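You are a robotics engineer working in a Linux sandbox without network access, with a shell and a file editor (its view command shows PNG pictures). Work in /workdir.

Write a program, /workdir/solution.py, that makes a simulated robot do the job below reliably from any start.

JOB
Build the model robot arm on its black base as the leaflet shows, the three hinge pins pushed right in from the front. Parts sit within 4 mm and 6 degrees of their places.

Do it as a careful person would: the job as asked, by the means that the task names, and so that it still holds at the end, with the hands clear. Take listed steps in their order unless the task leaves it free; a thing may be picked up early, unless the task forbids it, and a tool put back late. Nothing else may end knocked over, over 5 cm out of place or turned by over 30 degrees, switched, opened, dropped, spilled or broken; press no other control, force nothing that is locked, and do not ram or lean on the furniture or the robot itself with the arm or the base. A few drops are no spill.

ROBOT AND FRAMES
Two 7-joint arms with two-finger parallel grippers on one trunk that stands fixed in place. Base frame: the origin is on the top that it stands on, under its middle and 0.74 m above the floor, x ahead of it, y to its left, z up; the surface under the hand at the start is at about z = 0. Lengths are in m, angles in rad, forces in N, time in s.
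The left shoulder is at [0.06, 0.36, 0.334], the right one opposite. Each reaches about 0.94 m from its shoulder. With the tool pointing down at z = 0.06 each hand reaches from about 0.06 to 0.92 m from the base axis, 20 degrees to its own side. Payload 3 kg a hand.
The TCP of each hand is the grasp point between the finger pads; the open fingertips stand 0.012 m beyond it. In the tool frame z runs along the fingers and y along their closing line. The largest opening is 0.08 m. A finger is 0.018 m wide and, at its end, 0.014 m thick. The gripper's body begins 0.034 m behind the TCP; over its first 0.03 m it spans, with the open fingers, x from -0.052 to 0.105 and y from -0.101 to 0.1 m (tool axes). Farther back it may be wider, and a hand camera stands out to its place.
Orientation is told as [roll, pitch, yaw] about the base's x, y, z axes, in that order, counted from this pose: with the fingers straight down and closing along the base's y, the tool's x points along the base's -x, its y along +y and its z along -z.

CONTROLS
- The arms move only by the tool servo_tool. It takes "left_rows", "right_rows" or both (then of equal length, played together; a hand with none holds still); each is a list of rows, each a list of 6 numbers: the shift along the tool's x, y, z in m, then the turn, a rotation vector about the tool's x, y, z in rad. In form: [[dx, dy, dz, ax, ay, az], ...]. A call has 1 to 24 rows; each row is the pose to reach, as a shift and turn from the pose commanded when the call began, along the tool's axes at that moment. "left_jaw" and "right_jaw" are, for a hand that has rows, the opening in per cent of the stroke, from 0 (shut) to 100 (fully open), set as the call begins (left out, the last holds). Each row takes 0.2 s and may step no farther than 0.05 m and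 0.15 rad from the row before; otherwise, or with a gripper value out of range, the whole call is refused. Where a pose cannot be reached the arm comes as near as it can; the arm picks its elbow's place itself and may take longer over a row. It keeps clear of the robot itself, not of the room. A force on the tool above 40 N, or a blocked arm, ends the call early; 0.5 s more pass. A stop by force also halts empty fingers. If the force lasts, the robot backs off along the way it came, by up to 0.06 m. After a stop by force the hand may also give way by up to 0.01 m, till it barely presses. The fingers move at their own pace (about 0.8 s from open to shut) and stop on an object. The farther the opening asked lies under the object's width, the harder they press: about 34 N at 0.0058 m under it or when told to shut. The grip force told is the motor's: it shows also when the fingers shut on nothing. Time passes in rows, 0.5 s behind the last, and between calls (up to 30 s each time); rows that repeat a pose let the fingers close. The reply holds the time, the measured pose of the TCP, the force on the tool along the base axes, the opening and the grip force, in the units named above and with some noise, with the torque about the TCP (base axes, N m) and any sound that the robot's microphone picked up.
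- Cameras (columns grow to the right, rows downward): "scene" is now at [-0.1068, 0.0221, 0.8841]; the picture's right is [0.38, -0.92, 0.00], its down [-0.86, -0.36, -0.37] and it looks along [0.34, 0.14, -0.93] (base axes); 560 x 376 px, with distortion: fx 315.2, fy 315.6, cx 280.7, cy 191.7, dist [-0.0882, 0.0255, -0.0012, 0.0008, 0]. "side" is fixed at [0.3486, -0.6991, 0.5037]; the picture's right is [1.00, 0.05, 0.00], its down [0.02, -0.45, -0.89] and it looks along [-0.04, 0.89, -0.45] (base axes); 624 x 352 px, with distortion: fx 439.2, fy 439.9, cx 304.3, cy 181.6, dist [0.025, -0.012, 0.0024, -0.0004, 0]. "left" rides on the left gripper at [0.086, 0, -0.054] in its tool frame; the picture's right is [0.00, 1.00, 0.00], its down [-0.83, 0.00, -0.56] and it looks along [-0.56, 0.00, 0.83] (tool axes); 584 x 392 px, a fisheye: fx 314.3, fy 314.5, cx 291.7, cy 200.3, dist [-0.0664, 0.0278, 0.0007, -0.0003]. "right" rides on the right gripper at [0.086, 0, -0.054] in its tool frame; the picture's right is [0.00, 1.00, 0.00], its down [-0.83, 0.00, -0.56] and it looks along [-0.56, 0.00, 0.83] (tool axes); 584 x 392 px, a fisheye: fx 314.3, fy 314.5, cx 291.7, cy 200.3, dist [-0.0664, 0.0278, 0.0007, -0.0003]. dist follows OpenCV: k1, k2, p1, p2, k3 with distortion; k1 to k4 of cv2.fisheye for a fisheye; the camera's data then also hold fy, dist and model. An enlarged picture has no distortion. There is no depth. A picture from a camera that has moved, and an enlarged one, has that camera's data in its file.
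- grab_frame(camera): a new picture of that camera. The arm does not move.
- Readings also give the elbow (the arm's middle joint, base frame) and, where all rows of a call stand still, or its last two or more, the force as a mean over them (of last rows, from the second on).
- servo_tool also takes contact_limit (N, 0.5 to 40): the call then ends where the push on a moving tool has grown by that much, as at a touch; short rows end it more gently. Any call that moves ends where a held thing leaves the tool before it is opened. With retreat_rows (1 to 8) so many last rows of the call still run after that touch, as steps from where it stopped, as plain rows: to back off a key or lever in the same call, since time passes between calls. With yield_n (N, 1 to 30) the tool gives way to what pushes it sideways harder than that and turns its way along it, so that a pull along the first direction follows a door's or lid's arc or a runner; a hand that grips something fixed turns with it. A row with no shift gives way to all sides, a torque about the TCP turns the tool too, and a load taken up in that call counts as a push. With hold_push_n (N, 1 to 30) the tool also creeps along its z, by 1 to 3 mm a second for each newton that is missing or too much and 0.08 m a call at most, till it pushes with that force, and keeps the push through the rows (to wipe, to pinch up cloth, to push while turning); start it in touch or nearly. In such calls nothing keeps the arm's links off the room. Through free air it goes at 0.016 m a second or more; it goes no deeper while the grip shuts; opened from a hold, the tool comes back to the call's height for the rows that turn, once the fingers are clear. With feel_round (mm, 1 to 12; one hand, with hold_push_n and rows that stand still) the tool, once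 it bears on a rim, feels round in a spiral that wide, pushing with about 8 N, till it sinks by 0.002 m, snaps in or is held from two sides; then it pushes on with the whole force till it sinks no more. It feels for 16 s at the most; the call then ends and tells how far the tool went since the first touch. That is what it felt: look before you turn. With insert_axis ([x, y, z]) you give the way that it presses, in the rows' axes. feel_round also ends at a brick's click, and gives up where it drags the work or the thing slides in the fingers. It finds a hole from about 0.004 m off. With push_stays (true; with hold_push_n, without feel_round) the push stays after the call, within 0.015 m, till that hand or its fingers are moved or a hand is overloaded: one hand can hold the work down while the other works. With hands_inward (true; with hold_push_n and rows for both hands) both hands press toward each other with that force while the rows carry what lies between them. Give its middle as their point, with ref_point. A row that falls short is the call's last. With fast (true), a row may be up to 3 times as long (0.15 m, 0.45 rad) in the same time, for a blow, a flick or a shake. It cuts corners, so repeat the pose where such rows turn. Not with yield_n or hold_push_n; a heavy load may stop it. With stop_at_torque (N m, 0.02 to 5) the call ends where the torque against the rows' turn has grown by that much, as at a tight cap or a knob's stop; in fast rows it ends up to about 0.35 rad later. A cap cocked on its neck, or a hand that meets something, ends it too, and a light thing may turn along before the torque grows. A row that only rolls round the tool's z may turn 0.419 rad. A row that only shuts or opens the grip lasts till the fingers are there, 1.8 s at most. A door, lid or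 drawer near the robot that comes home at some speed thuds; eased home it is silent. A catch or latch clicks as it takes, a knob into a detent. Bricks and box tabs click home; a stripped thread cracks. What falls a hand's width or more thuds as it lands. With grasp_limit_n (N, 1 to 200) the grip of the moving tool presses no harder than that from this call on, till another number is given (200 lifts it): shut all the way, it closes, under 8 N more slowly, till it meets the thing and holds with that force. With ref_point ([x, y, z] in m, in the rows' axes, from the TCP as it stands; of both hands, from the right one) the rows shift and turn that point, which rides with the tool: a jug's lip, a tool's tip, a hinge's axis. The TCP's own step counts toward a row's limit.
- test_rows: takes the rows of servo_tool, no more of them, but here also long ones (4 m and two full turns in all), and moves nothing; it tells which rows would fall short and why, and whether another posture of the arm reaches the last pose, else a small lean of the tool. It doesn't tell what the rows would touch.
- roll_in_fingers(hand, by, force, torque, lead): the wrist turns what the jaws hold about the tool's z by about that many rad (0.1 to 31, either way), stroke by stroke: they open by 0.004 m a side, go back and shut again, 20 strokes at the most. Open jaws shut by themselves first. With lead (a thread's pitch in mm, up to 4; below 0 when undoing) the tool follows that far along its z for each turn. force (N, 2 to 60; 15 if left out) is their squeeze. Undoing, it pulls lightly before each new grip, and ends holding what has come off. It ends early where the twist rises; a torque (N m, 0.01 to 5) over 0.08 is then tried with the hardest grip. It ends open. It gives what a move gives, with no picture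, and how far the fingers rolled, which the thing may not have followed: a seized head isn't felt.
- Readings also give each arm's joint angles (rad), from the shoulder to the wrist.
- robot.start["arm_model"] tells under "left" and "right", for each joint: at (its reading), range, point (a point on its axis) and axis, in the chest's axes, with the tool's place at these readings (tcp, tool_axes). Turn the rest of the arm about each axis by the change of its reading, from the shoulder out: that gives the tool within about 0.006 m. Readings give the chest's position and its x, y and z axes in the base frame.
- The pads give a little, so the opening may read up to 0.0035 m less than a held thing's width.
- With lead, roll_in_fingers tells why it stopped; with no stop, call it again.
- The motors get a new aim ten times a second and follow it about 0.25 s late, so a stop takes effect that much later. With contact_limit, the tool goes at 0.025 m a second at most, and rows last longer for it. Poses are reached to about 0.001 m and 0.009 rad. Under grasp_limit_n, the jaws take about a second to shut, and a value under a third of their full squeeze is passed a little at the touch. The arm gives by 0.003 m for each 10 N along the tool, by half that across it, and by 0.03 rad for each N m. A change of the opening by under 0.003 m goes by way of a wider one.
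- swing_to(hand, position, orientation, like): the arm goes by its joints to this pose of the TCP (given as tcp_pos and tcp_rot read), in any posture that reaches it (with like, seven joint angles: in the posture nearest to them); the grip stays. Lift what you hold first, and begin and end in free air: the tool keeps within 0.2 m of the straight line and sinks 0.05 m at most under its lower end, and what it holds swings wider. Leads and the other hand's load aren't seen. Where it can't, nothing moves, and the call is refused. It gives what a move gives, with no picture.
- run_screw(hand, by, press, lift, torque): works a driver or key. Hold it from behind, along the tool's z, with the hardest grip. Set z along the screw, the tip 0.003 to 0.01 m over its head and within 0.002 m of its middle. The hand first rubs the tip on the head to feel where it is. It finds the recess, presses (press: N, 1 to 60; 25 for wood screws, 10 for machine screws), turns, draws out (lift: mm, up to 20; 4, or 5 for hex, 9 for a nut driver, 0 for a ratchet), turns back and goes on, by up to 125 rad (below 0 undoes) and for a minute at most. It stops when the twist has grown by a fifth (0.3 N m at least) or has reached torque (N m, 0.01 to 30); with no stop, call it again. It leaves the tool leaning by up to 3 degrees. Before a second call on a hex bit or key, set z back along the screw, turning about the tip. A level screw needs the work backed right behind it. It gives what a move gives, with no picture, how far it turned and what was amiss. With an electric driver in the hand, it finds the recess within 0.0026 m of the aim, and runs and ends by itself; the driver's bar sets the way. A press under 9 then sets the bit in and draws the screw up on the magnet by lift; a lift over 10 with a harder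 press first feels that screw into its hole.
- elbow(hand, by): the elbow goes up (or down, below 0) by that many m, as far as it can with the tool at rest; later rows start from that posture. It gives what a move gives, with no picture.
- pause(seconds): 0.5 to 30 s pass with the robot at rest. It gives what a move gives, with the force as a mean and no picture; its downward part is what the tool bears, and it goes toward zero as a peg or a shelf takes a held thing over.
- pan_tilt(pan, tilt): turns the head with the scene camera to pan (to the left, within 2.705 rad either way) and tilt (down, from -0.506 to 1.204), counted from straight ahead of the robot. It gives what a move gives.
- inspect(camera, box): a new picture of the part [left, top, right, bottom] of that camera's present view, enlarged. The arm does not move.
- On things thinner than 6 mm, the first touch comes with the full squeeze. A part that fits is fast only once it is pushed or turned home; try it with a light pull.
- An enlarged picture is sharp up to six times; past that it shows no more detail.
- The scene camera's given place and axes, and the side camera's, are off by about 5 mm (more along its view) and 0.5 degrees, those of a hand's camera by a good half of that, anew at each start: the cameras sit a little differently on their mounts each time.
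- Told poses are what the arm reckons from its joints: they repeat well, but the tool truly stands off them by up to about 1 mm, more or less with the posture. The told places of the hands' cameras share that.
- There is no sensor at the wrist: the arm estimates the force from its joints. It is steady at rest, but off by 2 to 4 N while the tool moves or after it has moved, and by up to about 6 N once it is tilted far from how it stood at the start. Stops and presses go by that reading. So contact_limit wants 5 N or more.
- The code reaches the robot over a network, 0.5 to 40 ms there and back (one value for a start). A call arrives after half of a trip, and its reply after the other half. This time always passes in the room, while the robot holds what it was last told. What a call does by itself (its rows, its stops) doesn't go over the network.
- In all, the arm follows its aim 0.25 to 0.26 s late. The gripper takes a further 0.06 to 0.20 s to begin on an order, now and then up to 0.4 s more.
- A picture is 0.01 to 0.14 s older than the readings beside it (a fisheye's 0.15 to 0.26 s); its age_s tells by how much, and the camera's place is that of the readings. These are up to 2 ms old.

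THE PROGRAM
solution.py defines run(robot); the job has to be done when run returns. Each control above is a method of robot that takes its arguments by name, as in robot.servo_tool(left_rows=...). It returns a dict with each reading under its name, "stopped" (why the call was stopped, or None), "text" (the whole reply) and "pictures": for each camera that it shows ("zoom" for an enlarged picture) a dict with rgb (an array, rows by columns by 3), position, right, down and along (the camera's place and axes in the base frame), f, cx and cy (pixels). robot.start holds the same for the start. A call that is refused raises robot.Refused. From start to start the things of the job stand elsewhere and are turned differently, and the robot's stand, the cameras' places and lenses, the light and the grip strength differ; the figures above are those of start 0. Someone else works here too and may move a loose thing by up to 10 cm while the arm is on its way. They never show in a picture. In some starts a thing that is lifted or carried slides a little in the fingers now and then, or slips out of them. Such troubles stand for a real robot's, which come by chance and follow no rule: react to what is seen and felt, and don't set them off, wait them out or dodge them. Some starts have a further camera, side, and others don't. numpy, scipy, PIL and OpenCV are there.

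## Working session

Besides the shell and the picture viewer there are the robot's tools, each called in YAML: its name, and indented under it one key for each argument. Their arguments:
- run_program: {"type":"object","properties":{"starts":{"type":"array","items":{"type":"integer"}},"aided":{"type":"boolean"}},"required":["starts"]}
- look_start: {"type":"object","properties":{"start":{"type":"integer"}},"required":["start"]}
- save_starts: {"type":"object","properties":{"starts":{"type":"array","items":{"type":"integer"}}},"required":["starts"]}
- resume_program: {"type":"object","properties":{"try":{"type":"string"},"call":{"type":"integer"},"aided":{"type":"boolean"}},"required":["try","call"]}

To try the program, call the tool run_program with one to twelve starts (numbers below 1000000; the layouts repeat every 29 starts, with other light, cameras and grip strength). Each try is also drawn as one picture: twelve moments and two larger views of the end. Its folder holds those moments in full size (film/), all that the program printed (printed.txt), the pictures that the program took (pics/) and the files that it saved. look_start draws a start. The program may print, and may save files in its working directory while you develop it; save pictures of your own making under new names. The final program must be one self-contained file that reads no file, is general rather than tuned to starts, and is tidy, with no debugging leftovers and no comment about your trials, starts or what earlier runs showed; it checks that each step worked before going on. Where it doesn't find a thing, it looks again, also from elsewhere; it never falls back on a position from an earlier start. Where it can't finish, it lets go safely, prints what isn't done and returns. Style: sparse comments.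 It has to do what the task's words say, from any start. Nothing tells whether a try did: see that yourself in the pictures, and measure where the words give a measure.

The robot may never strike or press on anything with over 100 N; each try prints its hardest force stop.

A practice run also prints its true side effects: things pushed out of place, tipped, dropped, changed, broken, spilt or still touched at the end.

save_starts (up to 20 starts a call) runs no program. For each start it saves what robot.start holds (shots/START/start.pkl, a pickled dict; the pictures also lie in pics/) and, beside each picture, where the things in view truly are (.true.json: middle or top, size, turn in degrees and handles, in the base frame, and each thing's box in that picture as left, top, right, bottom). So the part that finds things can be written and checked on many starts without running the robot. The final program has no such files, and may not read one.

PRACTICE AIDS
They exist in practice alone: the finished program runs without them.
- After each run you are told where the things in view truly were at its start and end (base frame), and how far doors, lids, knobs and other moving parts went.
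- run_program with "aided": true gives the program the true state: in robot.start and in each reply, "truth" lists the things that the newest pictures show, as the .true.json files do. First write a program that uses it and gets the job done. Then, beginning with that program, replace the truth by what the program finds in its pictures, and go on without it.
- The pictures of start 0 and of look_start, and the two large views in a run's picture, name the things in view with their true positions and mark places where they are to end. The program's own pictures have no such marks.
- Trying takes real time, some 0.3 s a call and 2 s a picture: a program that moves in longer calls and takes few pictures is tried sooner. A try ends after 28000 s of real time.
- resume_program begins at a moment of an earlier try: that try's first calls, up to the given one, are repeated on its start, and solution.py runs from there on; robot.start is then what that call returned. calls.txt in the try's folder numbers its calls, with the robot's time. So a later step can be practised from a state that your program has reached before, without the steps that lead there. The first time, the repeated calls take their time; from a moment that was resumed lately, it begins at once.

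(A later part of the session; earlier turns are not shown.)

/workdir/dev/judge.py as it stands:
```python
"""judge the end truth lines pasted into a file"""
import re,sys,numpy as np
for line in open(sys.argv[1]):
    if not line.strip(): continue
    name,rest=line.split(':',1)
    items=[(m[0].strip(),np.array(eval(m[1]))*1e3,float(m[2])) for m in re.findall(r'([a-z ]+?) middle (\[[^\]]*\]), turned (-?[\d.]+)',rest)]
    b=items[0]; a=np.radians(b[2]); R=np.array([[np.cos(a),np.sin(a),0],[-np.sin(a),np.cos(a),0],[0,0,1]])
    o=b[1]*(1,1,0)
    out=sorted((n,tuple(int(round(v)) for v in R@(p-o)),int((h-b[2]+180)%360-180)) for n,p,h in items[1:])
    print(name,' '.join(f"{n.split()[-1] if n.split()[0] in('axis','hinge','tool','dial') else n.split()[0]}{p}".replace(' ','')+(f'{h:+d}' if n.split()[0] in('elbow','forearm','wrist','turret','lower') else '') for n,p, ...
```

```bash
cd /workdir; cat > /tmp/t44.txt <<'E'
1021: model base middle [0.389, 0.193, 0.032], turned 125.0 degrees; dial ring middle [0.386, 0.198, 0.041], turned -144.0 degrees; turret middle [0.386, 0.198, 0.081], turned -54.0 degrees; lower arm middle [0.385, 0.199, 0.127], turned -54.0 degrees; elbow housing middle [0.398, 0.181, 0.186], turned 126.0 degrees; forearm middle [0.355, 0.238, 0.198], turned 127.0 degrees; wrist housing middle [0.321, 0.283, 0.194], turned 127.0 degrees; hinge pin middle [0.389, 0.202, 0.158], turned 126.0 degrees; hinge pin middle [0.337, 0.27, 0.195], turned 127.0 degrees; hinge pin middle [0.39, 0.201, 0.096], turned 126.0 degrees; axis motor middle [0.383, 0.201, 0.241], turned -110.0 degrees; axis motor middle [0.416, 0.156, 0.028], turned 13.0 degrees; axis motor middle [0.414, 0.157, 0.208], turned 177.0 degrees; tool flange middle [0.31, 0.297, 0.205], turned -12.0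 degrees; stylus middle [0.31, 0.297, 0.198], turned -85.0 degrees
1022: model base middle [0.315, 0.072, 0.032], turned -79.0 degrees; dial ring middle [0.316, 0.066, 0.041], turned 102.0 degrees; turret middle [0.316, 0.066, 0.081], turned 102.0 degrees; lower arm middle [0.316, 0.066, 0.127], turned -77.0 degrees; elbow housing middle [0.312, 0.087, 0.186], turned -77.0 degrees; forearm middle [0.328, 0.018, 0.198], turned -77.0 degrees; wrist housing middle [0.341, -0.037, 0.195], turned -77.0 degrees; hinge pin middle [0.311, 0.065, 0.095], turned -78.0 degrees; hinge pin middle [0.312, 0.064, 0.158], turned -77.0 degrees; hinge pin middle [0.331, -0.019, 0.196], turned -77.0 degrees; axis motor middle [0.305, 0.116, 0.208], turned 11.0 degrees; axis motor middle [0.317, 0.063, 0.24], turned -179.0 degrees; axis motor middle [0.306, 0.117, 0.028], turned -121.0 degrees; tool flange middle [0.346, -0.054, 0.206], turned -156.0 degrees; stylus middle [0.346, -0.054, 0.199], turned -170.0 degrees
1023: model base middle [0.328, 0.19, 0.032], turned -80.0 degrees; dial ring middle [0.33, 0.184, 0.041], turned -80.0 degrees; turret middle [0.33, 0.184, 0.081], turned -80.0 degrees; lower arm middle [0.33, 0.183, 0.127], turned 101.0 degrees; elbow housing middle [0.325, 0.205, 0.186], turned -79.0 degrees; forearm middle [0.339, 0.135, 0.198], turned -79.0 degrees; wrist housing middle [0.35, 0.08, 0.194], turned -79.0 degrees; hinge pin middle [0.324, 0.182, 0.158], turned -77.0 degrees; hinge pin middle [0.324, 0.183, 0.096], turned -79.0 degrees; hinge pin middle [0.341, 0.098, 0.195], turned -79.0 degrees; axis motor middle [0.33, 0.181, 0.24], turned -48.0 degrees; axis motor middle [0.32, 0.233, 0.208], turned -90.0 degrees; axis motor middle [0.32, 0.235, 0.028],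 turned -104.0 degrees; tool flange middle [0.354, 0.062, 0.205], turned 82.0 degrees; stylus middle [0.354, 0.062, 0.198], turned -110.0 degrees
1024: model base middle [0.341, 0.09, 0.032], turned -54.0 degrees; dial ring middle [0.345, 0.085, 0.041], turned 36.0 degrees; turret middle [0.345, 0.085, 0.081], turned 126.0 degrees; lower arm middle [0.345, 0.085, 0.127], turned 126.0 degrees; elbow housing middle [0.332, 0.103, 0.186], turned -54.0 degrees; forearm middle [0.374, 0.046, 0.198], turned -53.0 degrees; wrist housing middle [0.408, 0.0, 0.195], turned -53.0 degrees; hinge pin middle [0.392, 0.013, 0.196], turned -54.0 degrees; hinge pin middle [0.341, 0.082, 0.095], turned -53.0 degrees; hinge pin middle [0.341, 0.082, 0.158], turned -53.0 degrees; axis motor middle [0.315, 0.126, 0.208], turned 117.0 degrees; axis motor middle [0.314, 0.127, 0.028], turned -39.0 degrees; axis motor middle [0.346, 0.083, 0.24], turned 156.0 degrees; tool flange middle [0.419, -0.014, 0.206], turned 76.0 degrees; stylus middle [0.419, -0.014, 0.199], turned -142.0 degrees
1025: model base middle [0.332, 0.03, 0.032], turned 149.0 degrees; dial ring middle [0.327, 0.033, 0.041], turned -30.0 degrees; turret middle [0.327, 0.033, 0.081], turned -30.0 degrees; lower arm middle [0.326, 0.033, 0.127], turned 151.0 degrees; elbow housing middle [0.345, 0.022, 0.186], turned 151.0 degrees; forearm middle [0.283, 0.056, 0.198], turned 152.0 degrees; wrist housing middle [0.233, 0.082, 0.194], turned 152.0 degrees; hinge pin middle [0.329, 0.038, 0.096], turned 150.0 degrees; hinge pin middle [0.328, 0.038, 0.158], turned 151.0 degrees; hinge pin middle [0.253, 0.078, 0.195], turned 151.0 degrees; axis motor middle [0.372, 0.006, 0.028], turned -30.0 degrees; axis motor middle [0.371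, 0.009, 0.208], turned 127.0 degrees; axis motor middle [0.324, 0.035, 0.24], turned -80.0 degrees; tool flange middle [0.217, 0.091, 0.205], turned -139.0 degrees; stylus middle [0.217, 0.09, 0.198], turned 5.0 degrees
1026: model base middle [0.334, 0.09, 0.032], turned -81.0 degrees; dial ring middle [0.335, 0.083, 0.041], turned -172.0 degrees; turret middle [0.335, 0.084, 0.081], turned 99.0 degrees; lower arm middle [0.335, 0.083, 0.127], turned 99.0 degrees; elbow housing middle [0.332, 0.105, 0.186], turned -81.0 degrees; forearm middle [0.343, 0.035, 0.198], turned -81.0 degrees; wrist housing middle [0.353, -0.021, 0.195], turned -81.0 degrees; hinge pin middle [0.33, 0.082, 0.158], turned -81.0 degrees; hinge pin middle [0.33, 0.083, 0.096], turned -81.0 degrees; hinge pin middle [0.344, -0.002, 0.195], turned -81.0 degrees; axis motor middle [0.336, 0.081, 0.24], turned 28.0 degrees; axis motor middle [0.327, 0.134, 0.208], turned 170.0 degrees; axis motor middle [0.328, 0.135, 0.028], turned -160.0 degrees; tool flange middle [0.356, -0.039, 0.205], turned -104.0 degrees; stylus middle [0.356, -0.039, 0.199], turned -140.0 degrees
E
python dev/judge.py /tmp/t44.txt; cmp solution.py /tmp/final_B.py && cmp solution.py runs/044_start1021/solution.py && echo same; grep -c "# dev\|pickle\|truth\|imwrite" solution.py; grep -n "print(" solution.py; cat runs/04[34]_start*/printed.txt | cut -c1-70 | sort | uniq -c
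```

```text
1021 motor(-46,-1,28) motor(-44,0,208) motor(10,0,241) ring(6,0,41) elbow(-15,0,186)+1 forearm(56,2,198)+2 pin(6,-5,96) pin(7,-5,158) pin(93,-2,195) lower(7,0,127)-179 stylus(131,5,198) flange(131,5,205) turret(6,0,81)-179 wrist(113,4,194)+2
1022 motor(-46,0,28) motor(-45,-1,208) motor(9,0,240) ring(6,0,41) elbow(-15,0,186)+2 forearm(55,2,198)+2 pin(6,-5,95) pin(7,-4,158) pin(92,-2,196) lower(6,0,127)+2 stylus(130,6,199) flange(130,6,206) turret(6,0,81)-179 wrist(112,5,195)+2
1023 motor(-46,0,28) motor(-44,0,208) motor(9,0,240) ring(6,1,41) elbow(-15,0,186)+1 forearm(56,1,198)+1 pin(6,-5,96) pin(7,-5,158) pin(93,-3,195) lower(7,1,127)-179 stylus(131,3,198) flange(131,3,205) turret(6,1,81)+0 wrist(112,3,194)+1
1024 motor(-46,0,28) motor(-44,0,208) motor(9,0,240) ring(6,0,41) elbow(-16,0,186)+0 forearm(55,1,198)+1 pin(6,-5,95) pin(6,-5,158) pin(92,-4,196) lower(6,0,127)-180 stylus(130,2,199) flange(130,2,206) turret(6,0,81)-180 wrist(112,1,195)+1
1025 motor(-47,0,28) motor(-44,-2,208) motor(9,0,240) ring(6,0,41) elbow(-15,0,186)+2 forearm(55,3,198)+3 pin(7,-5,96) pin(8,-5,158) pin(92,0,195) lower(7,1,127)+2 stylus(129,8,198) flange(130,7,205) turret(6,0,81)-179 wrist(112,6,194)+3
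1026 motor(-45,0,208) motor(-45,1,28) motor(9,1,240) ring(7,0,41) elbow(-15,0,186)+0 forearm(56,0,198)+0 pin(6,-5,96) pin(7,-5,158) pin(92,-5,195) lower(7,0,127)-180 stylus(131,2,199) flange(131,2,205) turret(6,0,81)-180 wrist(113,1,195)+0
same
0
2788:                print("Setback:", mishap)
2798:            print("Not done:", step.title)
      1 Setback: the axis motor is not where it should be
      1 Setback: the forearm does not go in
      1 Setback: the forearm is not where it should be
      1 Setback: the forearm or its seat does not look as it should
      1 Setback: the left hand did not get through: stopped in row 8 (left han
      1 Setback: the right arm was stopped: stopped (right hand): the held thi
      1 Setback: the tool flange is not where it should be
      1 Setback: the turret does not go in
      1 Setback: the wrist pin had to be pushed clear
```

View /workdir/runs/044_start1021/film.png

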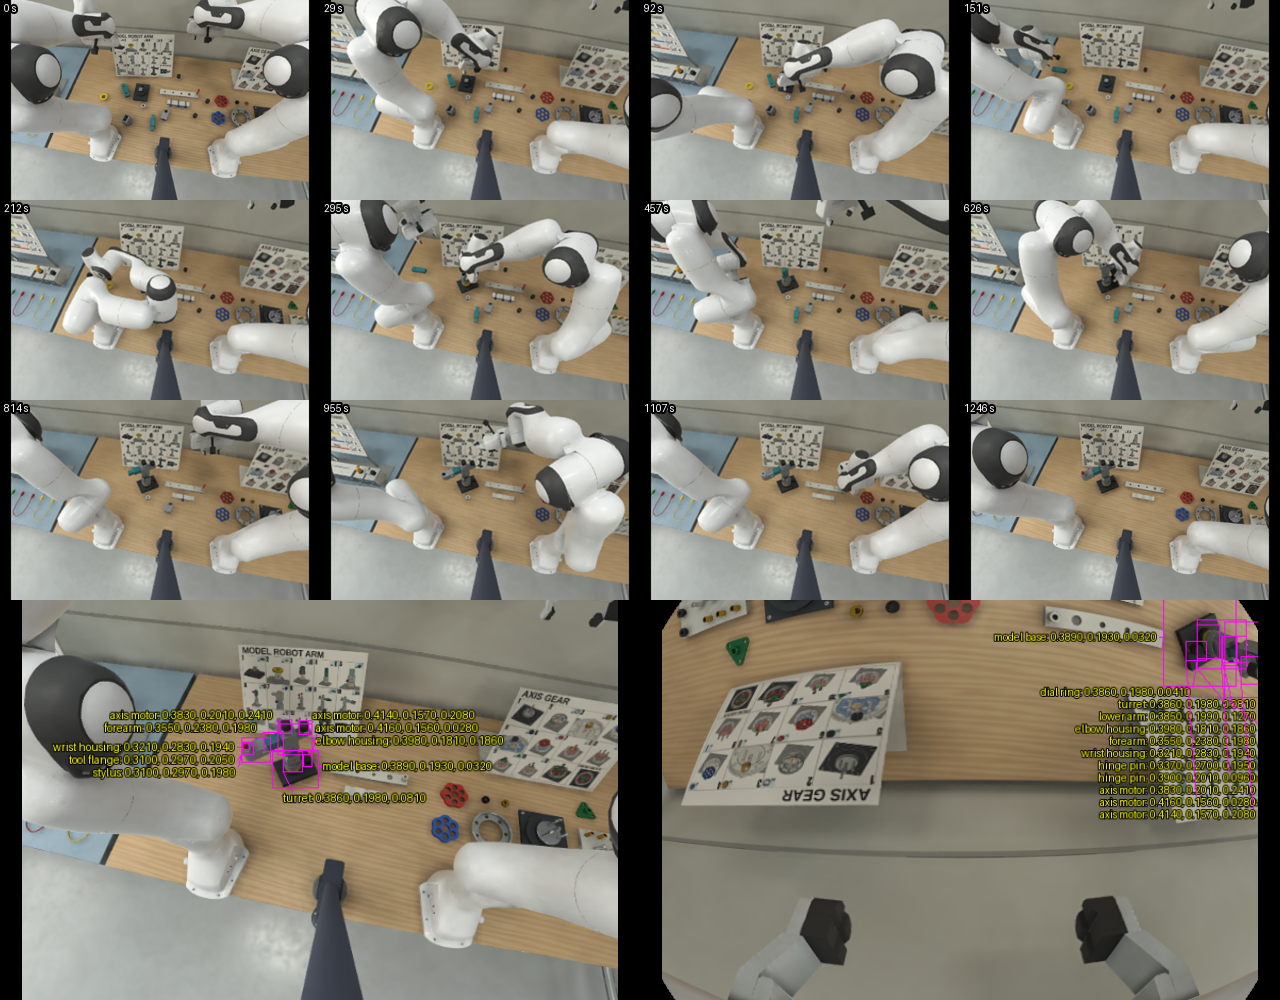

